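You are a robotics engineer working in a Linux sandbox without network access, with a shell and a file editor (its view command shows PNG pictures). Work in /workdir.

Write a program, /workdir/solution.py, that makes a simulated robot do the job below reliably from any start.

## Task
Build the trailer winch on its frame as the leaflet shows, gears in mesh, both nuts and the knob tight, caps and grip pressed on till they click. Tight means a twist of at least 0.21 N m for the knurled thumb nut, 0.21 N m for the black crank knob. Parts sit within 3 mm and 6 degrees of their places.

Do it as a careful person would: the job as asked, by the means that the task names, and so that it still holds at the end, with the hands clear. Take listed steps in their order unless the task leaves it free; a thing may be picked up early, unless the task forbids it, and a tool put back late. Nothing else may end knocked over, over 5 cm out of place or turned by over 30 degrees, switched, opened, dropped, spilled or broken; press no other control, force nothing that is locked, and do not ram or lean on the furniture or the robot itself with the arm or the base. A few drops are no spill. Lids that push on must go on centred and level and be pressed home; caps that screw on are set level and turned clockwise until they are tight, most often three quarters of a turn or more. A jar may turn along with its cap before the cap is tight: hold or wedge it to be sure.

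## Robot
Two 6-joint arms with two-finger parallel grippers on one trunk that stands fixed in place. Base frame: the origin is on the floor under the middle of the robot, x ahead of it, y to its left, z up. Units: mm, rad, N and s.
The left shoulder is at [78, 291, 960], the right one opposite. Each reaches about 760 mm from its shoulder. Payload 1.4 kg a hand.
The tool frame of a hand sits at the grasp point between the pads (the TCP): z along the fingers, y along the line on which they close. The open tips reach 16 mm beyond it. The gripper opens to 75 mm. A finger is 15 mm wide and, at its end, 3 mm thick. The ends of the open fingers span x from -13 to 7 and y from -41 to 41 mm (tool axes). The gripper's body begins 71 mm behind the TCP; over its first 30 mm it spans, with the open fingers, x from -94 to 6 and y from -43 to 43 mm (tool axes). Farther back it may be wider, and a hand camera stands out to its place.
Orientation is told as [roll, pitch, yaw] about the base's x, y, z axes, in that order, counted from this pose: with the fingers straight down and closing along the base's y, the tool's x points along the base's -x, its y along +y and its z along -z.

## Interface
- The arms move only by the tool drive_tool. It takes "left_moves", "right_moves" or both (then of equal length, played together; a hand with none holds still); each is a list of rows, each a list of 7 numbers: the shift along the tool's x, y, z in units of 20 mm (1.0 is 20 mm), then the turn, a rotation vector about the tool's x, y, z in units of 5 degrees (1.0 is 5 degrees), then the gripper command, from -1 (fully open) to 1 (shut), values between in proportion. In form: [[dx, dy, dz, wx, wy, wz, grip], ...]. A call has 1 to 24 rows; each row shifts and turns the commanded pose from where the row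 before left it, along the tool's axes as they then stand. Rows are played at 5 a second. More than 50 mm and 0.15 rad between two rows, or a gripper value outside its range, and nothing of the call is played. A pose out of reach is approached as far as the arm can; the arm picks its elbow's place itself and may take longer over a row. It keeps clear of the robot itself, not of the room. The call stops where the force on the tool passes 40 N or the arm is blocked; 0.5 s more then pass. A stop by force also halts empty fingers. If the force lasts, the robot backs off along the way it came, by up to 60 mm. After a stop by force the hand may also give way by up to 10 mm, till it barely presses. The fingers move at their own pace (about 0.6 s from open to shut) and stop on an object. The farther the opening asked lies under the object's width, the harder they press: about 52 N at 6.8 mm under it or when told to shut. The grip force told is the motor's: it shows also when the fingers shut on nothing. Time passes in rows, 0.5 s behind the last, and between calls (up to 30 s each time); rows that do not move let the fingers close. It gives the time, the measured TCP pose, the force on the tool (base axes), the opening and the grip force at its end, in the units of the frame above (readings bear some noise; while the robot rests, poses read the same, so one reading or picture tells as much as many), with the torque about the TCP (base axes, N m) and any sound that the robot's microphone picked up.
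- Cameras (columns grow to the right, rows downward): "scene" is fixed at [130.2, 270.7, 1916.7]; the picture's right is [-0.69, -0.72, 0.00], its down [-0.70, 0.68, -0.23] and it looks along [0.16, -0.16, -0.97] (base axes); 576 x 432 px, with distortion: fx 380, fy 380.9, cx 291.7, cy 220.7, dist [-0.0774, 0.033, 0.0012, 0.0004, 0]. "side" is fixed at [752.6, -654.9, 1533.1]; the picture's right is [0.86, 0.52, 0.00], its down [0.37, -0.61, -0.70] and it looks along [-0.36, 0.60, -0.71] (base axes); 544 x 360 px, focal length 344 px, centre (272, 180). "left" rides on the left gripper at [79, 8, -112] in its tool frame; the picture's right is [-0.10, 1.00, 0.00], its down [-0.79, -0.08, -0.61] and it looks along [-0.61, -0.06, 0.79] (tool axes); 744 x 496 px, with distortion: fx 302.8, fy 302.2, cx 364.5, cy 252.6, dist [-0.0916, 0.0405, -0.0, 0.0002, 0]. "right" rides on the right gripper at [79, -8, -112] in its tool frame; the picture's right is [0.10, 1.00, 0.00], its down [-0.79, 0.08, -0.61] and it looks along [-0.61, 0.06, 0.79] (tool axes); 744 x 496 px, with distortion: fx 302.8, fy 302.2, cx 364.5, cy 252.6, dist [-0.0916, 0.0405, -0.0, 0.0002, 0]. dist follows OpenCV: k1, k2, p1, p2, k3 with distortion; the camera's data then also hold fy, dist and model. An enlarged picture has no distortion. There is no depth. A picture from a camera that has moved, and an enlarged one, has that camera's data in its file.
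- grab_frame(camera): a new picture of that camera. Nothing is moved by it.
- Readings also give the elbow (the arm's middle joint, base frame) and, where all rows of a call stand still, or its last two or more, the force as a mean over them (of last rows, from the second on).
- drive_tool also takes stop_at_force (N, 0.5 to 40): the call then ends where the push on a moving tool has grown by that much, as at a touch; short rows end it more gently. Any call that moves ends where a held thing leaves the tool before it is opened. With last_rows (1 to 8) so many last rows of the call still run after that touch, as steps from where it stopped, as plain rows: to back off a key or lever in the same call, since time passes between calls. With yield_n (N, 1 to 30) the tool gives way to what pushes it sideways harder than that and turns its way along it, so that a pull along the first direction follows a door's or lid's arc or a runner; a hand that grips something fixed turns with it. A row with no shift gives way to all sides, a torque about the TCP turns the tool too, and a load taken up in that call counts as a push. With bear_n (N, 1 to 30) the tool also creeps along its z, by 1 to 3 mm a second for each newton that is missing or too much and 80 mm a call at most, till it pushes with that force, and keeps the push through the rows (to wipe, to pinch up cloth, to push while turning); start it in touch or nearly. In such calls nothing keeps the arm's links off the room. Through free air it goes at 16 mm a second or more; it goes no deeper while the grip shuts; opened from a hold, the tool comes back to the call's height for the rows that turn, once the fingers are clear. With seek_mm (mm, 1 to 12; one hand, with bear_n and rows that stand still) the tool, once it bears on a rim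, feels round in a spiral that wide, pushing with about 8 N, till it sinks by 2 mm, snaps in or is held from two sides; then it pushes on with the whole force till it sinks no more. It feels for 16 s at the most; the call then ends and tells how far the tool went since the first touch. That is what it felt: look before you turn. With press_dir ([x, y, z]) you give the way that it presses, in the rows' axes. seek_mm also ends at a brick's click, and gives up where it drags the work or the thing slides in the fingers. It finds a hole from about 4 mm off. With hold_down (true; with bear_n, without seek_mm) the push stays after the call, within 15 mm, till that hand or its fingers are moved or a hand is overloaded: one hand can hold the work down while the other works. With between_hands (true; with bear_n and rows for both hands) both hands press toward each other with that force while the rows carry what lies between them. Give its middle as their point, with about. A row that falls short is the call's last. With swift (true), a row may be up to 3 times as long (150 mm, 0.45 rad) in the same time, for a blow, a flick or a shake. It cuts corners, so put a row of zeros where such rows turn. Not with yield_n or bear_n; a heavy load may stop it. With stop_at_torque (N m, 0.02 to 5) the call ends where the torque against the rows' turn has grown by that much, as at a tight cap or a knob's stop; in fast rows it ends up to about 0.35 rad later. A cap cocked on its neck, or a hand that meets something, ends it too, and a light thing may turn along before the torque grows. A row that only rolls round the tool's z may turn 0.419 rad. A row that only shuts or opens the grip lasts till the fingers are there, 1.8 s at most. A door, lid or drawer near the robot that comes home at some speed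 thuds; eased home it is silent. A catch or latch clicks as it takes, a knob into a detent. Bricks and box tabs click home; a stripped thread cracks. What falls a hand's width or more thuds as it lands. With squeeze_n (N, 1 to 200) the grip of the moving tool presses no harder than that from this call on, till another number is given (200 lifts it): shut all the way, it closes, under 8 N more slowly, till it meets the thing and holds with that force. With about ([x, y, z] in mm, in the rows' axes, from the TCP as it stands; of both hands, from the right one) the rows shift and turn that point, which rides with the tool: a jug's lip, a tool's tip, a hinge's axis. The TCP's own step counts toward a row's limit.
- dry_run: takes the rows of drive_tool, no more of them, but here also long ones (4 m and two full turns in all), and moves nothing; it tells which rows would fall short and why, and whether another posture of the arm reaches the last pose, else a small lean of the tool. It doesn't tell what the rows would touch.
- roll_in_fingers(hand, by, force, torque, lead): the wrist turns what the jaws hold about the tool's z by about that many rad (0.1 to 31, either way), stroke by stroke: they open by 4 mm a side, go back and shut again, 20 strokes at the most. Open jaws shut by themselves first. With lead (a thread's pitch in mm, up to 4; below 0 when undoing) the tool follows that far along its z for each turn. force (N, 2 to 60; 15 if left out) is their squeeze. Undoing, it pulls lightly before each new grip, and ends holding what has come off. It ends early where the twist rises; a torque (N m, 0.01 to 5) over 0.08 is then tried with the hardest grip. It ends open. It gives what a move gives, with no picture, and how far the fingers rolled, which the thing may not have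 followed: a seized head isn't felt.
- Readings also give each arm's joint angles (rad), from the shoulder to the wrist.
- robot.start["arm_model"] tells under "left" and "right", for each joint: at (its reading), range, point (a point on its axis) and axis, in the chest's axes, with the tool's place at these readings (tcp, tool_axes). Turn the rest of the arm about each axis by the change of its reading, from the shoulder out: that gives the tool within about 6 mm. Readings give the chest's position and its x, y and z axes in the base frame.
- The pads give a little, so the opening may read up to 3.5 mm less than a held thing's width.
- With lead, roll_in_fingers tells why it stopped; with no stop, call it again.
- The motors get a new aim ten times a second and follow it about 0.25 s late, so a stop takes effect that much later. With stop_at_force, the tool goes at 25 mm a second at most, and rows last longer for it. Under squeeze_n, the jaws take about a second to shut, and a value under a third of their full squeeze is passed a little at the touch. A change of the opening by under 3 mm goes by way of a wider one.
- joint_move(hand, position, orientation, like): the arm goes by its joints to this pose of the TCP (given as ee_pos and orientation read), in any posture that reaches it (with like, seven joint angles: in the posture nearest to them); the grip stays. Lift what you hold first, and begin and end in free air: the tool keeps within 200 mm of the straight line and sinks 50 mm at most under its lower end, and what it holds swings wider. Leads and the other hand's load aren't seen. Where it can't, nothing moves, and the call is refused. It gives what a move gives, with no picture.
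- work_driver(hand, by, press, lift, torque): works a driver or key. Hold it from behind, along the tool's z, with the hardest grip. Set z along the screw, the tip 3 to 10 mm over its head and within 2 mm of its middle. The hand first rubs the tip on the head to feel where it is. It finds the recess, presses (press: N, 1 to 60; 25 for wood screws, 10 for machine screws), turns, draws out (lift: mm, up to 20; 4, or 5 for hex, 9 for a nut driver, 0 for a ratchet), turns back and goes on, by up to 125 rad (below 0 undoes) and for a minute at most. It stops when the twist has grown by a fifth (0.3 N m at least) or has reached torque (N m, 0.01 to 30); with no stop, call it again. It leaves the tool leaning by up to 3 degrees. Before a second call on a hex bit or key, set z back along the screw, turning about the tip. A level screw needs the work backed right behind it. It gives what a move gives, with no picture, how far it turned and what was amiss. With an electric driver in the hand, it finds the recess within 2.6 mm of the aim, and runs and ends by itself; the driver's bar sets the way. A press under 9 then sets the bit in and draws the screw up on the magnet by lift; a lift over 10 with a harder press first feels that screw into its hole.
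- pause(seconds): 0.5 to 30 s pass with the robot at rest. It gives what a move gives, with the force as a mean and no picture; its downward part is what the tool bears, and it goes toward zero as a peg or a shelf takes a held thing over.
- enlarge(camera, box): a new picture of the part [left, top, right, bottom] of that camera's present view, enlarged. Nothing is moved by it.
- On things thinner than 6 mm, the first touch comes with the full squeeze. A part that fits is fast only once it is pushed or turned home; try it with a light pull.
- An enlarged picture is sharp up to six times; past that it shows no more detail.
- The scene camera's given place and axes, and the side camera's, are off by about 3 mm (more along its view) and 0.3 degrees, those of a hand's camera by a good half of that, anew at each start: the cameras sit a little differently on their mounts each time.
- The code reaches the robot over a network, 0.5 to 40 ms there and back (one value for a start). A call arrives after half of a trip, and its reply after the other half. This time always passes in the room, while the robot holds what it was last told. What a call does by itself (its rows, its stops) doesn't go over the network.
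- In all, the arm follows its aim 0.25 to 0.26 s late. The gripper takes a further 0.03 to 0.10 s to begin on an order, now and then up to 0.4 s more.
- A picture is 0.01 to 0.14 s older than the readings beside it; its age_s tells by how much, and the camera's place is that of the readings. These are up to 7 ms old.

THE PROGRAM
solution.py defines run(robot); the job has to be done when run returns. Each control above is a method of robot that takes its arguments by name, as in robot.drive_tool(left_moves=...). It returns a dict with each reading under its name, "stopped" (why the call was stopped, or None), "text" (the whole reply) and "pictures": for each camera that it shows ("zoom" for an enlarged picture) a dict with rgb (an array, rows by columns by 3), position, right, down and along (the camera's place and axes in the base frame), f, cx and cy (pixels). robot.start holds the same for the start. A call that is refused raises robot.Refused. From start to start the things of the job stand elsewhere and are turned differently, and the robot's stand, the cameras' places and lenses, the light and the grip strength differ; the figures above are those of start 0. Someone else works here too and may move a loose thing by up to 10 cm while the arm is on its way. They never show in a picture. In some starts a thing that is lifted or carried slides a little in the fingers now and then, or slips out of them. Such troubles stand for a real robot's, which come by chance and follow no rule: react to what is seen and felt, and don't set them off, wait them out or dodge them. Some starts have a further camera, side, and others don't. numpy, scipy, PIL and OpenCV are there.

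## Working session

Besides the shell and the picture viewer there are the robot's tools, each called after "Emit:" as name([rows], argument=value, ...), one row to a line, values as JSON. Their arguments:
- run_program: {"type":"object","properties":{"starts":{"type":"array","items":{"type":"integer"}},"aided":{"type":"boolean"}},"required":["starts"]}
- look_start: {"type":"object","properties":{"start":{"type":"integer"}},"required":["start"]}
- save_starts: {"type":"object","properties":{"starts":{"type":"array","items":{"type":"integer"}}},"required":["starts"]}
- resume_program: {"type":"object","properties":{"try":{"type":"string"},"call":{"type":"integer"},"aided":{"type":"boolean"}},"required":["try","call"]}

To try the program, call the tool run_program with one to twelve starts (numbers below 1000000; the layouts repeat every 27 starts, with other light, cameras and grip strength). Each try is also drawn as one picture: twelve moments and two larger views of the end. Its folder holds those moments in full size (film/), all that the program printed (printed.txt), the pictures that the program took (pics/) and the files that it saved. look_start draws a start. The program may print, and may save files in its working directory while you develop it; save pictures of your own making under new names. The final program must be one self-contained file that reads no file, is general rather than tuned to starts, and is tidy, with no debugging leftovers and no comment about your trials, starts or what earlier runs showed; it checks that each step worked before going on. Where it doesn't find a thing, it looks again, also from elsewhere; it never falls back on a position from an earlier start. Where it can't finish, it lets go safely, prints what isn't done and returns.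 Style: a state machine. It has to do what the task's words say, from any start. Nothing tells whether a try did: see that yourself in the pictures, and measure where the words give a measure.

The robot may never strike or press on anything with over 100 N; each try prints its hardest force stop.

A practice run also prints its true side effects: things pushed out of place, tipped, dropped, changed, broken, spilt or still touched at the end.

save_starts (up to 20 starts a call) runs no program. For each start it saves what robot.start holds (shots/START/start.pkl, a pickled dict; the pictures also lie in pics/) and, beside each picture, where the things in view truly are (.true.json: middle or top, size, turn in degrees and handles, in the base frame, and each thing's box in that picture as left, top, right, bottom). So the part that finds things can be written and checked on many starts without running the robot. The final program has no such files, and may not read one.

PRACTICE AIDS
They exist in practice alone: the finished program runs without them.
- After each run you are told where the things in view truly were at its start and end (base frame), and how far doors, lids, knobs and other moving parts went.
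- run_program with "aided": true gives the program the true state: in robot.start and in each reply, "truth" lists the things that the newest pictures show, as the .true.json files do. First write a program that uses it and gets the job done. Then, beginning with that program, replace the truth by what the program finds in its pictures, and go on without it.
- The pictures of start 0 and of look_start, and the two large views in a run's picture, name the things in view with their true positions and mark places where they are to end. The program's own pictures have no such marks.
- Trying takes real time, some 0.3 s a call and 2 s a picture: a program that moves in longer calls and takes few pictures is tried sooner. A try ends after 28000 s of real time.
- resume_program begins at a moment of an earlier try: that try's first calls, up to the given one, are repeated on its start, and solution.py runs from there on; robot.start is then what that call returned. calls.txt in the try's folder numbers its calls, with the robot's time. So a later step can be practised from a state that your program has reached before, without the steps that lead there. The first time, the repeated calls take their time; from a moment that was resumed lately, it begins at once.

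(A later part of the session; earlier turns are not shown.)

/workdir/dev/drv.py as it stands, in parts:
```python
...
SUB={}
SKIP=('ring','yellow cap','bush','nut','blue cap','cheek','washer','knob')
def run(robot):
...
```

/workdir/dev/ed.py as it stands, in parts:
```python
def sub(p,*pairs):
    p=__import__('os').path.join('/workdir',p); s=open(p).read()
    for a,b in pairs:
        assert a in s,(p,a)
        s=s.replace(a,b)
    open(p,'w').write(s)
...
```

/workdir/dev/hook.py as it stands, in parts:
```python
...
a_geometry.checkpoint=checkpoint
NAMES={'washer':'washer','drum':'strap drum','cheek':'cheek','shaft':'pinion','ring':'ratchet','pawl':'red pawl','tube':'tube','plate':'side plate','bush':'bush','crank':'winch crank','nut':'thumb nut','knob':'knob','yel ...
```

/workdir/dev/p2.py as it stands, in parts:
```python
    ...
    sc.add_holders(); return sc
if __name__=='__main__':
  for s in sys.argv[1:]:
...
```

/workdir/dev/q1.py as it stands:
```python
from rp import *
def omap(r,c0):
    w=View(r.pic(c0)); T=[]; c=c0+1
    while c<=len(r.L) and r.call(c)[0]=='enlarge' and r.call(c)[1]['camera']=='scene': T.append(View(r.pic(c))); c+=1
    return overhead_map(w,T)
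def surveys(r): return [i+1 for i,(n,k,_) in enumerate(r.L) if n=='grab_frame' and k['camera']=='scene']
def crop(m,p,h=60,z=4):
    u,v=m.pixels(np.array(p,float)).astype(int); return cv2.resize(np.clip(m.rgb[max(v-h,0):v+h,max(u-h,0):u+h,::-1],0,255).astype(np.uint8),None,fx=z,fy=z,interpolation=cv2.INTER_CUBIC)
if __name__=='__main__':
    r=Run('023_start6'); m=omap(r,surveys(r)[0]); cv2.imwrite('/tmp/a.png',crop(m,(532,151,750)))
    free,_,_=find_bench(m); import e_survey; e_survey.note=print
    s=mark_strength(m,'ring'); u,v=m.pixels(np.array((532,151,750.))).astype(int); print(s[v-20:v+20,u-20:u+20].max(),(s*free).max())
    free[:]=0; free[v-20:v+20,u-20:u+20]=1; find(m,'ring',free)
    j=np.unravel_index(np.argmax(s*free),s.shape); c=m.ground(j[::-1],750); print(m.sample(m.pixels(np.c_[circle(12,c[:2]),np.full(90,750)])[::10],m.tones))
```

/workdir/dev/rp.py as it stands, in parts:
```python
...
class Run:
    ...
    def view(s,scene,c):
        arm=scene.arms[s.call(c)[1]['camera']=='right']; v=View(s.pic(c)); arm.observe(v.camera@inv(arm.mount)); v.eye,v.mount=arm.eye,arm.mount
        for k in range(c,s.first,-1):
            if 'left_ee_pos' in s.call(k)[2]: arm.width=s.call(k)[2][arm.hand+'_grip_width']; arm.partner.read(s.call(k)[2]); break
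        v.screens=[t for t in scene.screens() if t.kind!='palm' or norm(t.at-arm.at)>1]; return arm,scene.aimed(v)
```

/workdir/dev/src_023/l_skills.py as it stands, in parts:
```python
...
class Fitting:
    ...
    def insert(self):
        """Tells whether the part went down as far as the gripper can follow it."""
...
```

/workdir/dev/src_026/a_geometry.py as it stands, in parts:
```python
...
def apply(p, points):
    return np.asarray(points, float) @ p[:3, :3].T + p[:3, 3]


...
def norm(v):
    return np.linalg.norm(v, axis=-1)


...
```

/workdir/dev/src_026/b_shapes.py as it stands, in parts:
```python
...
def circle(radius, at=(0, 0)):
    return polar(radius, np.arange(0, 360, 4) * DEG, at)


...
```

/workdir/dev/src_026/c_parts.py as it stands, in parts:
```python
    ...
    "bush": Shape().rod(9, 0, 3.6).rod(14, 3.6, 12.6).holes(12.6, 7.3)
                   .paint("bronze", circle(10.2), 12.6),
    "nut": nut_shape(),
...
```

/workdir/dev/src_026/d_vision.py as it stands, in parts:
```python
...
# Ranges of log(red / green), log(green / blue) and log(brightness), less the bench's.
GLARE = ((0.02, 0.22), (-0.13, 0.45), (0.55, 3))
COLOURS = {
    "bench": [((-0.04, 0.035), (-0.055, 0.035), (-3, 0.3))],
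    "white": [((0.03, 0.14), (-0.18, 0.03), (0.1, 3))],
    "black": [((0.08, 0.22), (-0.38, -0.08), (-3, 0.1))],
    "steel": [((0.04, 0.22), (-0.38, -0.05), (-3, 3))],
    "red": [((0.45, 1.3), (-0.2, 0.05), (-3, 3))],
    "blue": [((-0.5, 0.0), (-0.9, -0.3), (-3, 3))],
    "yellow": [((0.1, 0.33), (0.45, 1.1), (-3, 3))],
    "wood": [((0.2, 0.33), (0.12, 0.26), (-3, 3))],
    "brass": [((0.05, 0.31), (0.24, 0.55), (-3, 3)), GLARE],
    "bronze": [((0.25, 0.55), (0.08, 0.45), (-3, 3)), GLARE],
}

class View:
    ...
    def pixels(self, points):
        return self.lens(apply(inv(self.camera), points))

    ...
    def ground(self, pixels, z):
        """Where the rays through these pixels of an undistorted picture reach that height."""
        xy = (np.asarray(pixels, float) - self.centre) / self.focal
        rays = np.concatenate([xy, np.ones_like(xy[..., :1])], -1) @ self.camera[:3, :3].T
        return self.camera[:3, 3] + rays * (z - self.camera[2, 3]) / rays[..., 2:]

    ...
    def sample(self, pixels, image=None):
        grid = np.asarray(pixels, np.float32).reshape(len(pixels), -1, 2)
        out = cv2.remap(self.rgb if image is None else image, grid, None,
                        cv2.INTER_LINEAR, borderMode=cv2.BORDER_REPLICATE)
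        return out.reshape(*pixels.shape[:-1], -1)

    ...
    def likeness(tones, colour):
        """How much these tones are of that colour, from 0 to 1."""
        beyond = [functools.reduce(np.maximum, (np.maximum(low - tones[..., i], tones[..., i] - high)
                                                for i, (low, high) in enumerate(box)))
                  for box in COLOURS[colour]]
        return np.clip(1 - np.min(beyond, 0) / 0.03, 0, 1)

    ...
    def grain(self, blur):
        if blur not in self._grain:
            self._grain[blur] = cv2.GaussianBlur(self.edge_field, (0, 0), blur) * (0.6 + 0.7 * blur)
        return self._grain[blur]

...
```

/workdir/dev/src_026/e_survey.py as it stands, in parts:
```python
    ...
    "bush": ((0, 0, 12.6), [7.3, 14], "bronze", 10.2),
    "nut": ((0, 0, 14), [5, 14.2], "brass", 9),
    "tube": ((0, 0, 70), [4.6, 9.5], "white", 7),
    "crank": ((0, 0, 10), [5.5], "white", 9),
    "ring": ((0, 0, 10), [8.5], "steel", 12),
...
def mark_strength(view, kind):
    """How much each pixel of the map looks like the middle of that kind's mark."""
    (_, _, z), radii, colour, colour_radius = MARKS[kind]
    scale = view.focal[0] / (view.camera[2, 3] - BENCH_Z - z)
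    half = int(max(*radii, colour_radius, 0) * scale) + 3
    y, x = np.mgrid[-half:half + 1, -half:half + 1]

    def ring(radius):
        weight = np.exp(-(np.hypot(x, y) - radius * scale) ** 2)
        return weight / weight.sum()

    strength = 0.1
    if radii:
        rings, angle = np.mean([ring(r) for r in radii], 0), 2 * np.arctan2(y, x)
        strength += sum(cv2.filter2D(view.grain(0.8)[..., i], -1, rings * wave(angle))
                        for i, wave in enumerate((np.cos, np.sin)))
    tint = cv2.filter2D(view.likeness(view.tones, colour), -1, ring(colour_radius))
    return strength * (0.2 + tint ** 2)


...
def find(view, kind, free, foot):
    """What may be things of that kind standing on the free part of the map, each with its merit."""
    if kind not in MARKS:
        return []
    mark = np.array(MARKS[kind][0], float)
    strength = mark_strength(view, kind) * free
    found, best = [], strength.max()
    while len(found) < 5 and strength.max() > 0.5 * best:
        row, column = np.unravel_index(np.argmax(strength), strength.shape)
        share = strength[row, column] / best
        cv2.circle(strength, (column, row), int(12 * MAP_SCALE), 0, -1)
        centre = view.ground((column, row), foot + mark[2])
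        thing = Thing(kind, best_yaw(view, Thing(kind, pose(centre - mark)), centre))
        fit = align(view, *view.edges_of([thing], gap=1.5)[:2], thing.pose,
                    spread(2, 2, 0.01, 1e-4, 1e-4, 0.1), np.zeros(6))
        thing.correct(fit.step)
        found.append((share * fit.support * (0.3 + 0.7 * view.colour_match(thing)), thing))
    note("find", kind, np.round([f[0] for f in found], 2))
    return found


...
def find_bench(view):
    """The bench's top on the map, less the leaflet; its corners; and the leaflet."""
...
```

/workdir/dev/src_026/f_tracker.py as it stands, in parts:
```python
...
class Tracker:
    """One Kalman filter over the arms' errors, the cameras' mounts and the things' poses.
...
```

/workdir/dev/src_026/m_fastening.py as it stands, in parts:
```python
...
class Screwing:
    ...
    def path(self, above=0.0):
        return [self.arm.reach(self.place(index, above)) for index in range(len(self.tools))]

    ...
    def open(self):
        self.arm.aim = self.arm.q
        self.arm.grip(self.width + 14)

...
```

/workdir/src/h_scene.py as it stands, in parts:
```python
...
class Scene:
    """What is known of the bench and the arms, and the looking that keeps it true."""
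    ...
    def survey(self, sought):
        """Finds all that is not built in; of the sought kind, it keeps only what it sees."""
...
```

```bash
cd /workdir/dev; cat > u1.py <<'E'
from rp import *
import e_survey,h_scene,sys,time
from hook import NAMES
def load(s):
    m,t=pickle.load(open(f'/workdir/dev/maps/{s}.pkl','rb')); m.rgb=cv2.imdecode(m.rgb,1).astype(np.float32); return m,t
def who(p,T):
    g=min(T,key=lambda g:norm(p[:2]-g['centre'][:2])); return g['name'] if norm(p[:2]-g['centre'][:2])<22 else '?'
ALL=sorted(int(f.split('/')[-1][:-4]) for f in glob.glob('/workdir/dev/maps/*.pkl'))
def centre(t): return apply(t.pose,({'pawl':-13,'crank':56}.get(t.kind,0),0,0))
if __name__=='__main__':
  out={}
  for s in [int(a) for a in sys.argv[1:]] or ALL:
    m,T=load(s); sc=Scene.__new__(Scene); sc.tracker=Tracker(); sc.things=[]; sc.overhead=lambda:m
    real=e_survey.find; L={}
    def f(view,kind,free,foot):
        F=real(view,kind,free,foot); L[kind]=sorted([(a,who(centre(t),T),t) for a,t in F],key=lambda x:-x[0]); return F
    h_scene.find=f; t0=time.time(); sc.survey('frame')
    row=''
    for k,F in L.items():
        n=1+(k in PAIRS); bad=k in NAMES and any(NAMES[k] not in x[1] for x in F[:n])
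        row+=' %s%s %.2f/%.2f'%('!!' if bad else '',k[:4],F[n-1][0] if len(F)>=n else 0,F[n][0] if len(F)>n else 0)
    print(s,'%.0fs'%(time.time()-t0),row.replace('0.','.'),flush=True)
E
python3 u1.py
```

```text
0 22s  fram .59/.34 plat .59/.00 drum .36/.00 chee .55/.00 bloc .49/.14 wash .62/.00 knob .50/.10 pawl .69/.00 bush .60/.36 nut .48/.00 tube .50/.05 cran .56/.00 ring .34/.00 blue .69/.00 yell .64/.00 grip .46/.09
1 16s  fram .62/.46 plat .67/.00 drum .48/.00 chee .50/.00 bloc .38/.10 wash .64/.00 knob .55/.09 pawl .57/.00 bush .65/.40 nut .48/.19 tube .48/.03 cran .63/.22 ring .35/.05 blue .71/.00 yell .63/.00 grip .37/.00
2 18s  fram .61/.41 plat .67/.00 drum .43/.00 chee .54/.00 bloc .56/.06 wash .61/.24 knob .57/.11 pawl .57/.00 bush .66/.33 nut .46/.13 tube .50/.11 cran .59/.24 ring .38/.00 blue .69/.00 yell .58/.00 grip .43/.16
3 20s  fram .58/.33 plat .67/.00 drum .39/.00 chee .50/.00 bloc .49/.05 wash .62/.11 knob .55/.12 pawl .66/.00 bush .65/.29 nut .45/.19 tube .49/.12 cran .56/.26 ring .28/.00 blue .66/.00 yell .64/.00 grip .40/.00
4 20s  fram .59/.33 plat .61/.00 drum .37/.00 chee .53/.00 bloc .49/.05 wash .62/.00 knob .60/.09 pawl .64/.00 bush .67/.30 nut .56/.20 tube .49/.00 cran .64/.31 ring .34/.04 blue .69/.00 yell .62/.00 grip .45/.12
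6 19s  fram .54/.29 plat .64/.00 drum .41/.00 chee .44/.00 bloc .39/.12 wash .64/.27 knob .39/.00 pawl .71/.00 !!bush .45/.23 !!nut .32/.00 tube .48/.00 cran .26/.13 ring .30/.00 blue .72/.00 yell .46/.00 grip .41/.13
9 19s  fram .58/.33 plat .62/.00 drum .38/.00 chee .56/.00 bloc .54/.11 wash .63/.21 knob .53/.11 pawl .62/.00 bush .65/.35 nut .53/.00 tube .49/.04 cran .64/.00 ring .34/.03 blue .70/.00 yell .63/.00 grip .44/.15
10 19s  fram .60/.34 plat .65/.00 drum .38/.00 chee .56/.00 bloc .49/.08 wash .63/.22 knob .54/.11 pawl .54/.00 bush .66/.00 nut .45/.00 tube .50/.00 cran .64/.22 ring .32/.00 blue .68/.00 yell .55/.00 grip .43/.14
11 14s  fram .59/.30 plat .70/.00 drum .53/.00 chee .54/.00 bloc .48/.13 wash .66/.30 knob .55/.10 pawl .63/.00 !!bush .50/.45 !!nut .35/.21 tube .51/.00 cran .61/.23 ring .33/.04 blue .70/.00 yell .64/.00 grip .39/.10
12 20s  fram .55/.30 plat .65/.00 drum .37/.00 chee .50/.00 bloc .54/.18 wash .63/.00 knob .50/.08 pawl .67/.00 bush .65/.38 nut .55/.00 tube .50/.03 cran .65/.27 ring .31/.06 blue .71/.00 yell .66/.00 grip .41/.15
13 20s  fram .63/.38 plat .63/.00 drum .36/.00 chee .61/.00 bloc .36/.14 wash .56/.21 knob .40/.00 pawl .69/.00 bush .67/.00 nut .00/.00 tube .58/.07 cran .64/.27 ring .37/.04 blue .61/.00 yell .22/.00 grip .45/.00
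14 16s  fram .61/.36 plat .61/.00 drum .36/.00 chee .56/.00 bloc .49/.08 wash .62/.00 knob .49/.00 pawl .59/.00 bush .63/.38 nut .51/.00 tube .46/.03 cran .60/.00 ring .34/.06 blue .69/.00 yell .65/.00 grip .47/.06
15 19s  fram .59/.34 plat .59/.00 drum .33/.00 chee .54/.00 bloc .48/.05 wash .58/.25 knob .62/.00 pawl .63/.00 bush .63/.31 nut .00/.00 tube .49/.00 cran .57/.00 ring .38/.04 blue .70/.00 yell .43/.00 grip .41/.14
16 22s  fram .39/.07 plat .50/.43 drum .46/.00 chee .52/.00 bloc .51/.07 wash .63/.00 knob .60/.10 pawl .53/.00 bush .60/.29 nut .51/.21 tube .45/.10 cran .54/.25 ring .33/.00 blue .64/.00 yell .63/.00 grip .35/.00
18 19s  fram .56/.33 plat .63/.00 drum .46/.00 chee .57/.00 bloc .49/.16 wash .62/.25 knob .56/.09 pawl .71/.00 bush .64/.40 nut .49/.00 tube .47/.00 cran .62/.27 ring .36/.00 blue .69/.00 yell .64/.00 grip .41/.00
19 20s  fram .50/.27 plat .65/.00 drum .45/.00 chee .51/.00 bloc .39/.20 wash .59/.00 knob .60/.09 pawl .53/.00 bush .64/.00 nut .56/.17 tube .47/.00 cran .58/.23 ring .37/.00 blue .69/.00 yell .59/.00 grip .40/.13
25 20s  fram .52/.25 plat .67/.00 drum .41/.00 chee .54/.00 bloc .47/.08 wash .63/.15 knob .56/.11 pawl .65/.00 bush .64/.27 nut .53/.27 tube .47/.05 cran .62/.00 ring .30/.00 blue .67/.00 yell .64/.00 grip .40/.00
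100 19s  fram .56/.29 plat .70/.00 drum .52/.00 chee .59/.00 bloc .47/.05 wash .64/.00 knob .60/.09 pawl .55/.00 bush .65/.00 nut .57/.19 tube .50/.08 cran .61/.22 ring .35/.00 blue .69/.00 yell .61/.00 grip .41/.14
101 19s  fram .51/.31 plat .66/.00 drum .37/.00 chee .49/.00 bloc .49/.14 wash .63/.00 knob .59/.14 pawl .64/.00 bush .66/.00 nut .48/.18 tube .47/.04 cran .61/.29 ring .34/.00 blue .69/.00 yell .60/.00 grip .46/.15
102 23s  fram .45/.22 plat .62/.00 drum .40/.00 chee .48/.00 bloc .45/.14 wash .60/.00 knob .59/.12 pawl .62/.00 bush .62/.38 nut .57/.00 tube .45/.08 cran .60/.27 ring .29/.00 blue .66/.00 yell .64/.00 grip .43/.11
103 23s  fram .50/.27 plat .66/.06 drum .48/.00 chee .51/.00 bloc .49/.14 wash .64/.12 knob .58/.09 pawl .68/.00 !!bush .25/.17 nut .56/.33 tube .50/.00 cran .44/.00 ring .34/.00 blue .68/.00 yell .66/.00 grip .38/.10
104 16s  fram .57/.33 plat .53/.00 drum .40/.00 chee .52/.00 bloc .50/.06 wash .61/.00 knob .59/.08 pawl .64/.00 bush .62/.37 nut .54/.00 tube .45/.00 cran .60/.00 ring .36/.05 blue .65/.00 yell .65/.00 grip .40/.13
105 16s  fram .57/.42 plat .64/.00 drum .42/.00 chee .48/.00 bloc .55/.05 wash .60/.21 knob .38/.08 pawl .63/.00 bush .65/.00 !!nut .11/.11 tube .48/.15 cran .57/.23 ring .35/.03 blue .67/.00 yell .58/.00 grip .42/.05
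106 26s  fram .61/.36 plat .66/.00 drum .43/.00 chee .58/.00 bloc .52/.18 wash .64/.16 knob .39/.08 pawl .66/.00 !!bush .14/.11 !!nut .45/.35 tube .46/.00 cran .65/.00 ring .35/.05 blue .71/.00 yell .46/.00 grip .46/.16
107 22s  fram .55/.33 plat .60/.00 drum .32/.00 chee .50/.00 bloc .47/.07 wash .58/.11 knob .60/.00 pawl .65/.00 bush .62/.39 nut .57/.21 tube .48/.08 cran .60/.22 ring .36/.06 blue .66/.00 yell .62/.00 grip .40/.15
108 17s  fram .56/.31 plat .65/.02 drum .39/.00 chee .48/.00 bloc .49/.18 wash .63/.15 knob .51/.12 pawl .70/.00 !!bush .17/.04 nut .44/.00 tube .52/.05 cran .65/.00 ring .35/.00 blue .69/.00 yell .65/.00 grip .45/.00
109 15s  fram .61/.09 plat .67/.00 drum .45/.00 chee .50/.00 bloc .53/.07 wash .61/.00 knob .58/.00 pawl .55/.00 bush .65/.39 nut .55/.20 tube .45/.00 cran .64/.25 ring .35/.02 blue .70/.00 yell .63/.00 grip .42/.00
110 21s  fram .52/.26 plat .63/.00 drum .41/.00 chee .56/.00 bloc .35/.16 wash .64/.24 knob .61/.10 pawl .61/.00 bush .66/.32 nut .56/.23 tube .47/.00 cran .66/.29 ring .35/.00 blue .70/.00 yell .62/.00 grip .44/.18
111 20s  fram .60/.35 plat .68/.00 drum .42/.00 chee .58/.00 bloc .50/.14 wash .65/.00 knob .54/.10 pawl .70/.00 !!bush .40/.32 !!nut .41/.00 tube .48/.00 cran .64/.15 ring .31/.00 blue .67/.00 yell .66/.00 grip .44/.12
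```

```bash
cd /workdir/dev; cat > u2.py <<'E'
from u1 import *
from q1 import crop
cols=[]
for s in [6,11,13,15,103,105,106,108,111,100]:
    m,T=load(s); col=[]
    for g in T:
        if any(k in g['name'] for k in('bush','thumb nut','knob','yellow')):
            c=crop(m,g['centre'],40,2); cv2.putText(c,f"{s} {g['name'][-6:]}",(2,12),0,.4,(0,0,255)); cv2.putText(c,"%d %d"%tuple(g['centre'][:2]),(2,154),0,.4,(0,0,255)); col.append(c)
    while len(col)<5: col.append(col[0]*0)
    cols.append(np.vstack(col))
cv2.imwrite('/workdir/view/u2a.png',np.hstack(cols))
E
python3 u2.py
```

```text
(no output)
```

View /workdir/view/u2a.png

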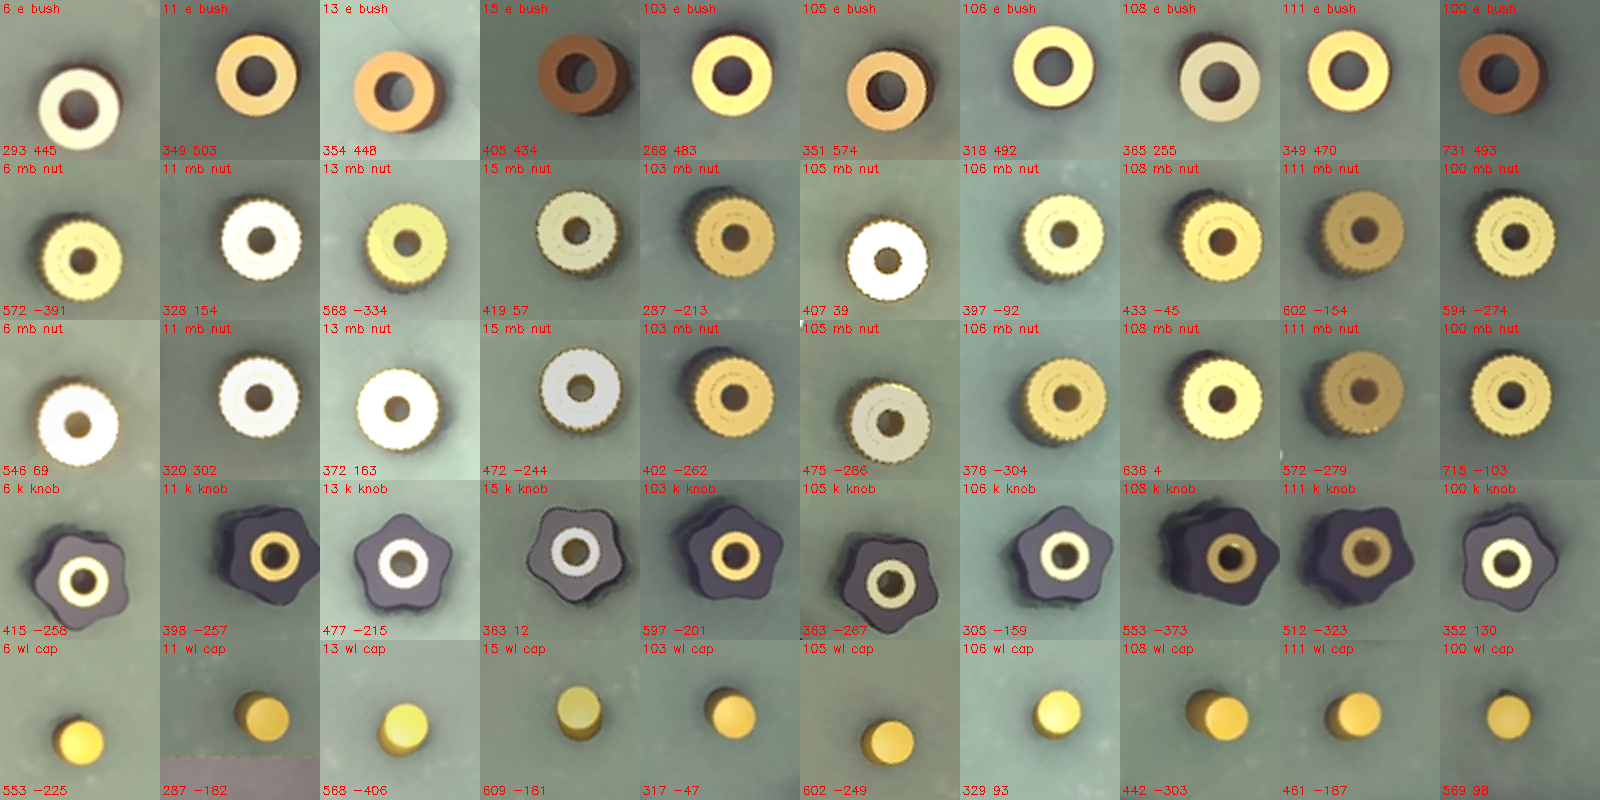

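```bash
cd /workdir/dev; cat > u3.py <<'E'
from u1 import *
import collections
D=collections.defaultdict(list)
for s in ALL:
    m,T=load(s)
    # map offset from the cheek / pawl
    free,_,_=find_bench(m)
    for kind in ('bush','nut','knob','yellow cap','ring','washer','cheek','pawl','tube','drum','crank','plate'):
        mark,radii,colour,rad=MARKS[kind]
        old=dict(COLOURS); COLOURS[colour]=[((-9,9),)*3]
        st=mark_strength(m,kind); COLOURS.update(old)
        for g in T:
            if NAMES[kind] in g['name']:
                z=740+FOOT_HEIGHTS.get(kind,0)+mark[2]
                o=np.array(mark,float)-({'pawl':-13,'crank':56}.get(kind,0),0,0)
                c=np.r_[g['centre'][:2],0]+rz(np.radians(g['yaw']))@o; c[2]=z
                u,v=m.pixels(c).astype(int); h=22 if kind!='tube' else 18; w=st[v-h:v+h,u-h:u+h]
                if not w.size: continue
                j=np.unravel_index(np.argmax(w),w.shape); p=m.ground((u-h+j[1],v-h+j[0]),z)
                t=np.median(m.sample(m.pixels(np.c_[circle(rad,p[:2]),np.full(90,z)]),m.tones),0)
                D[kind].append((s,*t,w.max()))
pickle.dump(D,open('/tmp/u3.pkl','wb'))
for k,v in D.items():
    v=np.array(v); print(k,'min',v[:,1:].min(0),'max',v[:,1:].max(0))
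    if k in('bush','nut','yellow cap','knob'):
        print(' | '.join('%d %.2f %.2f %.2f'%tuple(r[:4]) for r in v[np.argsort(v[:,1])]).replace('0.','.'))
E
python3 u3.py
```

```text
bush min [ 0.05  0.02 -0.27  0.79] max [0.47 0.42 0.65 0.87]
6 .05 .02 .49 | 12 .09 .13 .65 | 103 .12 .42 .53 | 106 .13 .37 .41 | 108 .13 .12 .40 | 111 .15 .40 .50 | 0 .20 .25 .57 | 11 .23 .29 .50 | 14 .26 .28 .48 | 16 .27 .31 .54 | 105 .28 .29 .31 | 13 .30 .38 .07 | 1 .35 .37 .38 | 102 .42 .39 .22 | 18 .43 .39 .18 | 3 .44 .40 .17 | 110 .44 .39 .20 | 4 .44 .40 .23 | 101 .45 .38 .09 | 109 .45 .40 .30 | 2 .45 .34 -.05 | 9 .46 .25 -.23 | 100 .46 .30 -.12 | 107 .46 .33 .05 | 25 .46 .28 .01 | 104 .46 .24 -.19 | 19 .47 .32 -.09 | 10 .47 .33 -.12 | 15 .47 .28 -.27
nut min [ 0.02 -0.15  0.07  0.76] max [0.26 0.47 0.76 0.87]
16 .02 .33 .76 | 16 .02 .38 .73 | 2 .04 -.01 .54 | 2 .04 -.02 .55 | 18 .04 .03 .64 | 6 .05 -.13 .54 | 110 .07 -.10 .73 | 105 .07 -.15 .64 | 109 .07 .15 .75 | 6 .08 .24 .40 | 1 .08 .25 .72 | 107 .08 .21 .76 | 15 .08 -.10 .57 | 12 .08 .23 .61 | 9 .08 .04 .74 | 110 .08 .17 .61 | 102 .09 .30 .62 | 102 .09 .08 .67 | 108 .09 .28 .48 | 105 .09 .02 .40 | 15 .09 .11 .49 | 11 .09 -.05 .73 | 11 .09 -.07 .71 | 13 .09 -.09 .36 | 10 .09 -.13 .56 | 13 .10 .39 .14 | 19 .10 .29 .50 | 104 .11 .22 .67 | 19 .11 .31 .50 | 104 .13 .29 .64 | 4 .13 .35 .53 | 106 .13 .25 .44 | 101 .13 .26 .43 | 107 .14 .37 .66 | 108 .16 .40 .39 | 100 .16 .37 .46 | 0 .17 .35 .40 | 100 .19 .40 .43 | 109 .21 .42 .41 | 101 .22 .41 .25 | 25 .23 .47 .51 | 106 .23 .41 .25 | 1 .23 .44 .31 | 103 .23 .42 .30 | 103 .24 .43 .36 | 18 .24 .42 .14 | 10 .24 .43 .27 | 111 .24 .37 .07 | 111 .25 .38 .11 | 12 .25 .41 .19 | 25 .25 .41 .21 | 3 .25 .41 .20 | 9 .25 .37 .07 | 3 .25 .40 .19 | 4 .25 .41 .18 | 0 .25 .40 .09 | 14 .25 .39 .11 | 14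 .26 .39 .11
knob min [ 0.12 -0.32 -0.69  0.83] max [ 0.17 -0.11  0.07  0.93]
101 .12 -.11 .07 | 110 .12 -.13 -.11 | 15 .13 -.13 -.06 | 107 .13 -.16 -.17 | 16 .13 -.14 -.12 | 102 .13 -.18 -.22 | 6 .13 -.14 -.12 | 100 .13 -.15 -.15 | 109 .14 -.17 -.24 | 106 .14 -.17 -.27 | 103 .14 -.22 -.37 | 18 .14 -.24 -.49 | 11 .15 -.24 -.39 | 105 .15 -.20 -.43 | 19 .15 -.16 -.19 | 1 .15 -.24 -.37 | 2 .15 -.24 -.45 | 13 .15 -.18 -.34 | 104 .15 -.21 -.32 | 10 .15 -.25 -.46 | 4 .15 -.25 -.44 | 12 .16 -.32 -.60 | 108 .16 -.30 -.69 | 25 .16 -.26 -.50 | 3 .16 -.28 -.51 | 9 .16 -.31 -.58 | 0 .16 -.32 -.66 | 14 .17 -.31 -.63 | 111 .17 -.30 -.56
yellow cap min [0.09 0.44 0.1  0.7 ] max [0.27 0.74 0.37 0.84]
6 .09 .66 .26 | 13 .09 .51 .10 | 10 .09 .67 .31 | 15 .14 .44 .31 | 106 .15 .44 .37 | 2 .19 .56 .24 | 101 .21 .58 .26 | 105 .21 .61 .24 | 0 .22 .64 .25 | 14 .23 .68 .29 | 109 .23 .64 .26 | 100 .23 .57 .32 | 3 .23 .65 .33 | 1 .23 .68 .28 | 102 .24 .71 .23 | 104 .24 .66 .33 | 9 .24 .69 .29 | 12 .24 .67 .27 | 108 .25 .74 .19 | 11 .25 .68 .27 | 110 .25 .64 .20 | 16 .25 .62 .31 | 19 .25 .55 .33 | 103 .26 .63 .32 | 111 .26 .69 .30 | 18 .26 .66 .26 | 107 .26 .66 .25 | 4 .26 .74 .19 | 25 .27 .63 .34
ring min [ 0.1  -0.27 -0.7   0.5 ] max [ 0.14 -0.1   0.1   0.74]
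washer min [ 0.04 -0.14  0.36  0.66] max [0.13 0.02 0.71 0.85]
cheek min [ 0.07 -0.12 -0.26  0.7 ] max [0.26 0.46 0.71 0.88]
pawl min [ 0.48 -0.1  -0.16  0.74] max [ 0.85 -0.06  0.28  0.86]
tube min [ 0.03 -0.15  0.33  0.72] max [ 0.13 -0.03  0.86  0.9 ]
drum min [-0.16 -0.52 -0.31  0.74] max [-0.04 -0.45 -0.09  0.86]
crank min [ 0.04 -0.15  0.31  0.71] max [ 0.1  -0.08  0.76  0.82]
plate min [ 0.01 -0.15  0.28  0.81] max [ 0.13 -0.07  0.9   0.87]
```

```bash
cd /workdir; cat dev/ed.py; python3 - <<'E'
import sys; sys.path.insert(0,'dev')
from ed import *
sub('src/d_vision.py',
 ('GLARE = ((0.02, 0.22), (-0.13, 0.45), (0.55, 3))\n',''),
 ('"white": [((0.03, 0.14),','"white": [((0.01, 0.14),'),
 ('(-0.38, -0.08), (-3, 0.1))]','(-0.38, -0.08), (-3, 0.15))]'),
 ('"red": [((0.45, 1.3)','"red": [((0.38, 1.3)'),
 ('"yellow": [((0.1, 0.33), (0.45, 1.1)','"yellow": [((0.04, 0.33), (0.35, 1.1)'),
 ('''    "brass": [((0.05, 0.31), (0.24, 0.55), (-3, 3)), GLARE],
    "bronze": [((0.25, 0.55), (0.08, 0.45), (-3, 3)), GLARE],
''','''    "brass": [((0.02, 0.55), (0.2, 0.55), (-3, 3)), ((0.0, 0.35), (-0.18, 0.45), (0.22, 3))],
'''))
sub('src/c_parts.py',('"bronze"','"brass"'))
sub('src/e_survey.py',('"bronze"','"brass"'),
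('''    strength = 0.1
    if radii:
        rings, angle = np.mean([ring(r) for r in radii], 0), 2 * np.arctan2(y, x)
        strength += sum(cv2.filter2D(view.grain(0.8)[..., i], -1, rings * wave(angle))
                        for i, wave in enumerate((np.cos, np.sin)))
    tint = cv2.filter2D(view.likeness(view.tones, colour), -1, ring(colour_radius))
    return strength * (0.2 + tint ** 2)
''','''    def edge(radius):
        return sum(cv2.filter2D(view.grain(0.8)[..., i], -1, ring(radius) * wave(2 * np.arctan2(y, x)))
                   for i, wave in enumerate((np.cos, np.sin)))

    tint = cv2.filter2D(view.likeness(view.tones, colour), -1, ring(colour_radius))
    return functools.reduce(np.minimum, map(edge, radii), 1.0) * (0.2 + tint ** 2)
'''),
('''        share = strength[row, column] / best
''','''        share = strength[row, column] / max(best, 0.5)
'''))
E
cd dev; python3 u1.py 0 1 2 3 4 6 9 10 11 12 13 14 15 16 > /tmp/a.txt & cd /workdir/dev; python3 u1.py 18 19 25 100 101 102 103 104 105 106 107 108 109 110 111 > /tmp/b.txt; wait; cat /tmp/a.txt /tmp/b.txt
```

```text
def sub(p,*pairs):
    p=__import__('os').path.join('/workdir',p); s=open(p).read()
    for a,b in pairs:
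        assert a in s,(p,a)
        s=s.replace(a,b)
    open(p,'w').write(s)
def cut(p,a,b,new):
    p=__import__('os').path.join('/workdir',p); s=open(p).read(); i=s.index(a); j=s.index(b,i) if b else len(s)
    open(p,'w').write(s[:i]+new+s[j:])
0 25s  fram .59/.29 plat .59/.00 drum .36/.00 chee .55/.00 bloc .49/.14 wash .62/.00 knob .50/.00 pawl .69/.00 bush .63/.26 nut .48/.00 tube .50/.00 cran .56/.00 ring .34/.00 blue .69/.00 yell .64/.00 grip .42/.07
1 19s  fram .62/.44 plat .67/.00 drum .48/.00 chee .50/.00 bloc .38/.10 wash .64/.00 knob .55/.00 pawl .57/.00 bush .65/.28 nut .48/.00 tube .48/.00 cran .63/.00 ring .35/.00 blue .71/.00 yell .63/.00 grip .37/.00
2 20s  fram .61/.37 plat .67/.00 drum .49/.00 chee .54/.00 bloc .56/.06 wash .61/.16 knob .57/.00 pawl .57/.00 bush .66/.32 nut .57/.17 tube .50/.00 cran .59/.21 ring .38/.00 blue .69/.00 yell .65/.00 grip .38/.13
3 22s  fram .58/.28 plat .67/.00 drum .39/.00 chee .50/.00 bloc .49/.05 wash .61/.00 knob .55/.00 pawl .66/.00 bush .65/.27 nut .45/.14 tube .48/.00 cran .56/.24 ring .28/.00 blue .66/.00 yell .64/.00 grip .37/.00
4 19s  fram .59/.28 plat .61/.00 drum .37/.00 chee .53/.00 bloc .49/.05 wash .61/.00 knob .60/.00 pawl .64/.00 bush .67/.30 nut .57/.15 tube .48/.00 cran .64/.29 ring .34/.00 blue .69/.00 yell .62/.00 grip .40/.11
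6 26s  fram .54/.25 plat .64/.00 drum .42/.00 chee .55/.00 bloc .39/.12 wash .64/.29 knob .59/.00 pawl .71/.00 bush .66/.00 nut .50/.20 tube .50/.00 cran .62/.18 ring .30/.00 blue .72/.00 yell .66/.00 grip .37/.11
9 22s  fram .58/.29 plat .62/.00 drum .38/.00 chee .56/.00 bloc .54/.11 wash .63/.00 knob .53/.00 pawl .62/.00 bush .65/.27 nut .53/.15 tube .49/.00 cran .64/.00 ring .34/.00 blue .70/.00 yell .63/.00 grip .39/.13
10 24s  fram .60/.29 plat .65/.00 drum .38/.00 chee .56/.00 bloc .49/.08 wash .63/.00 knob .54/.00 pawl .54/.00 bush .66/.29 nut .54/.19 tube .49/.00 cran .64/.00 ring .32/.00 blue .68/.00 yell .63/.00 grip .37/.12
11 16s  fram .59/.29 plat .70/.00 drum .53/.00 chee .54/.00 bloc .48/.13 wash .66/.23 knob .55/.00 pawl .63/.00 bush .64/.28 nut .55/.00 tube .51/.00 cran .61/.22 ring .32/.00 blue .70/.00 yell .64/.00 grip .34/.08
12 24s  fram .55/.08 plat .65/.00 drum .37/.00 chee .50/.00 bloc .54/.18 wash .63/.00 knob .50/.00 pawl .67/.00 bush .65/.28 nut .55/.00 tube .49/.00 cran .65/.24 ring .24/.04 blue .71/.00 yell .66/.00 grip .38/.13
13 16s  fram .63/.33 plat .63/.00 drum .36/.00 chee .61/.00 bloc .36/.14 wash .57/.00 knob .61/.00 pawl .69/.00 bush .67/.26 nut .52/.00 tube .58/.00 cran .64/.25 ring .37/.00 blue .61/.00 yell .60/.00 grip .45/.00
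14 18s  fram .61/.31 plat .61/.00 drum .36/.00 chee .56/.00 bloc .49/.08 wash .61/.00 knob .49/.00 pawl .59/.00 bush .64/.00 nut .51/.00 tube .46/.00 cran .60/.00 ring .28/.04 blue .69/.00 yell .65/.00 grip .41/.06
15 22s  fram .59/.30 plat .59/.00 drum .33/.00 chee .54/.00 bloc .48/.05 wash .58/.00 knob .62/.00 pawl .63/.00 bush .63/.26 nut .60/.00 tube .49/.00 cran .57/.00 ring .32/.03 blue .70/.00 yell .42/.00 grip .37/.12
16 16s  fram .54/.10 plat .68/.00 drum .47/.00 chee .52/.00 bloc .51/.07 wash .63/.00 knob .60/.00 pawl .53/.00 bush .63/.33 nut .58/.18 tube .46/.00 cran .54/.23 ring .33/.00 blue .64/.00 yell .63/.00 grip .29/.00
18 18s  fram .56/.29 plat .63/.00 drum .46/.00 chee .57/.00 bloc .49/.16 wash .60/.22 knob .56/.00 pawl .71/.00 bush .64/.30 nut .49/.15 tube .47/.00 cran .62/.25 ring .36/.00 blue .69/.00 yell .64/.00 grip .37/.00
19 21s  fram .50/.23 plat .65/.00 drum .45/.00 chee .51/.00 bloc .39/.20 wash .58/.00 knob .60/.00 pawl .53/.00 bush .64/.29 nut .56/.00 tube .47/.00 cran .58/.22 ring .37/.00 blue .69/.00 yell .59/.00 grip .35/.10
25 21s  fram .52/.21 plat .67/.00 drum .42/.00 chee .54/.00 bloc .47/.08 wash .62/.00 knob .56/.00 pawl .65/.00 bush .64/.28 nut .52/.19 tube .47/.00 cran .62/.00 ring .30/.00 blue .67/.00 yell .64/.00 grip .35/.00
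100 22s  fram .56/.24 plat .70/.00 drum .52/.00 chee .59/.00 bloc .47/.05 wash .64/.00 knob .60/.00 pawl .55/.00 bush .65/.32 nut .57/.00 tube .50/.00 cran .61/.20 ring .35/.00 blue .69/.00 yell .61/.00 grip .37/.12
101 26s  fram .51/.26 plat .66/.00 drum .37/.00 chee .49/.00 bloc .49/.14 wash .62/.00 knob .62/.00 pawl .64/.00 bush .66/.31 nut .49/.00 tube .46/.00 cran .61/.26 ring .34/.00 blue .69/.00 yell .67/.00 grip .38/.12
102 23s  fram .41/.06 plat .62/.00 drum .40/.00 chee .48/.00 bloc .45/.14 wash .59/.00 knob .59/.00 pawl .62/.00 bush .62/.27 nut .57/.00 tube .45/.00 cran .60/.26 ring .29/.00 blue .66/.00 yell .64/.00 grip .39/.10
103 22s  fram .50/.23 plat .66/.07 drum .48/.00 chee .51/.00 bloc .49/.14 wash .62/.00 knob .58/.00 pawl .68/.00 bush .63/.30 nut .55/.14 tube .50/.00 cran .66/.26 ring .34/.00 blue .68/.00 yell .66/.00 grip .33/.08
104 17s  fram .57/.29 plat .53/.00 drum .40/.00 chee .52/.00 bloc .50/.06 wash .59/.00 knob .59/.00 pawl .64/.00 bush .62/.28 nut .54/.16 tube .45/.00 cran .60/.00 ring .32/.00 blue .65/.00 yell .65/.00 grip .35/.11
105 18s  fram .57/.39 plat .64/.00 drum .44/.00 chee .48/.00 bloc .55/.05 wash .58/.00 knob .59/.00 pawl .63/.00 bush .65/.27 nut .57/.00 tube .47/.00 cran .57/.21 ring .35/.00 blue .67/.00 yell .65/.00 grip .37/.00
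106 24s  fram .61/.31 plat .66/.00 drum .45/.00 chee .58/.00 bloc .52/.18 wash .64/.00 knob .61/.00 pawl .66/.00 bush .64/.27 nut .54/.00 tube .47/.00 cran .65/.00 ring .32/.04 blue .71/.00 yell .54/.00 grip .42/.14
107 24s  fram .55/.29 plat .60/.00 drum .32/.00 chee .50/.00 bloc .47/.07 wash .58/.00 knob .60/.00 pawl .65/.00 bush .62/.29 nut .57/.16 tube .48/.00 cran .60/.19 ring .29/.00 blue .66/.00 yell .62/.00 grip .34/.12
108 18s  fram .56/.26 plat .65/.02 drum .43/.00 chee .55/.00 bloc .49/.18 wash .63/.00 knob .51/.00 pawl .70/.00 bush .64/.30 nut .53/.00 tube .51/.00 cran .65/.00 ring .35/.00 blue .69/.00 yell .65/.00 grip .41/.00
109 15s  fram .61/.08 plat .67/.00 drum .45/.00 chee .50/.00 bloc .53/.07 wash .61/.00 knob .58/.00 pawl .55/.00 bush .65/.34 nut .53/.00 tube .46/.00 cran .64/.23 ring .35/.00 blue .70/.00 yell .65/.00 grip .42/.00
110 19s  fram .52/.21 plat .63/.00 drum .42/.00 chee .56/.00 bloc .35/.16 wash .65/.00 knob .61/.00 pawl .61/.00 bush .66/.00 nut .55/.00 tube .47/.00 cran .66/.26 ring .35/.00 blue .70/.00 yell .62/.00 grip .41/.17
111 26s  fram .60/.30 plat .68/.00 drum .43/.00 chee .58/.00 bloc .50/.14 wash .64/.00 knob .54/.00 pawl .70/.00 bush .63/.00 nut .40/.00 tube .48/.00 cran .64/.14 ring .31/.00 blue .67/.00 yell .66/.00 grip .40/.10
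```

```bash
cd /workdir; python3 - <<'E'
import sys; sys.path.insert(0,'dev')
from ed import *
sub('src/e_survey.py',
('''    "bush": ((0, 0, 12.6), [7.3, 14], "brass", 10.2),
    "nut": ((0, 0, 14), [5, 14.2], "brass", 9),
''','''    "nut": ((0, 0, 14), [5, 14.2], "brass", 9),
    "bush": ((0, 0, 12.6), [7.3, 14], "brass", 10.2),
'''),('max(best, 0.5)','max(best, 0.4)'))
E
cd dev; python3 u1.py 0 2 6 11 12 13 16 > /tmp/a.txt & cd /workdir/dev; python3 u1.py 103 105 106 108 109 111 > /tmp/b.txt; wait; cat /tmp/a.txt /tmp/b.txt | cut -c1-8,118-230
```

```text
0 23s  f8/.35 bush .63/.00 tube .50/.00 cran .56/.00 ring .34/.00 blue .69/.00 yell .64/.00 grip .46/.08
2 19s  f7/.17 bush .66/.00 tube .50/.00 cran .59/.21 ring .38/.00 blue .69/.00 yell .65/.00 grip .43/.15
6 24s  f0/.23 bush .66/.00 tube .50/.00 cran .62/.18 ring .30/.00 blue .72/.00 yell .66/.00 grip .41/.12
11 16s  55/.29 bush .64/.00 tube .51/.00 cran .61/.22 ring .33/.00 blue .70/.00 yell .64/.00 grip .39/.09
12 23s  55/.38 bush .65/.00 tube .49/.00 cran .65/.24 ring .30/.05 blue .71/.00 yell .66/.00 grip .41/.14
13 16s  52/.00 bush .67/.00 tube .58/.00 cran .64/.25 ring .37/.00 blue .61/.00 yell .60/.00 grip .45/.00
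16 17s  58/.33 bush .63/.00 tube .46/.00 cran .54/.23 ring .33/.00 blue .64/.00 yell .63/.00 grip .35/.00
103 20s .55/.32 bush .63/.00 tube .50/.00 cran .66/.26 ring .34/.00 blue .68/.00 yell .66/.00 grip .38/.09
105 20s .57/.32 bush .65/.00 tube .47/.00 cran .57/.21 ring .35/.00 blue .67/.00 yell .65/.00 grip .42/.00
106 25s .54/.39 bush .64/.00 tube .47/.00 cran .65/.00 ring .35/.05 blue .71/.00 yell .57/.00 grip .46/.16
108 18s .53/.00 bush .64/.00 tube .51/.00 cran .65/.00 ring .35/.00 blue .69/.00 yell .65/.00 grip .45/.00
109 16s .53/.23 bush .65/.00 tube .46/.00 cran .64/.23 ring .35/.00 blue .70/.00 yell .65/.00 grip .42/.00
111 22s .40/.34 bush .63/.00 tube .48/.00 cran .64/.14 ring .31/.00 blue .67/.00 yell .66/.00 grip .44/.11
```

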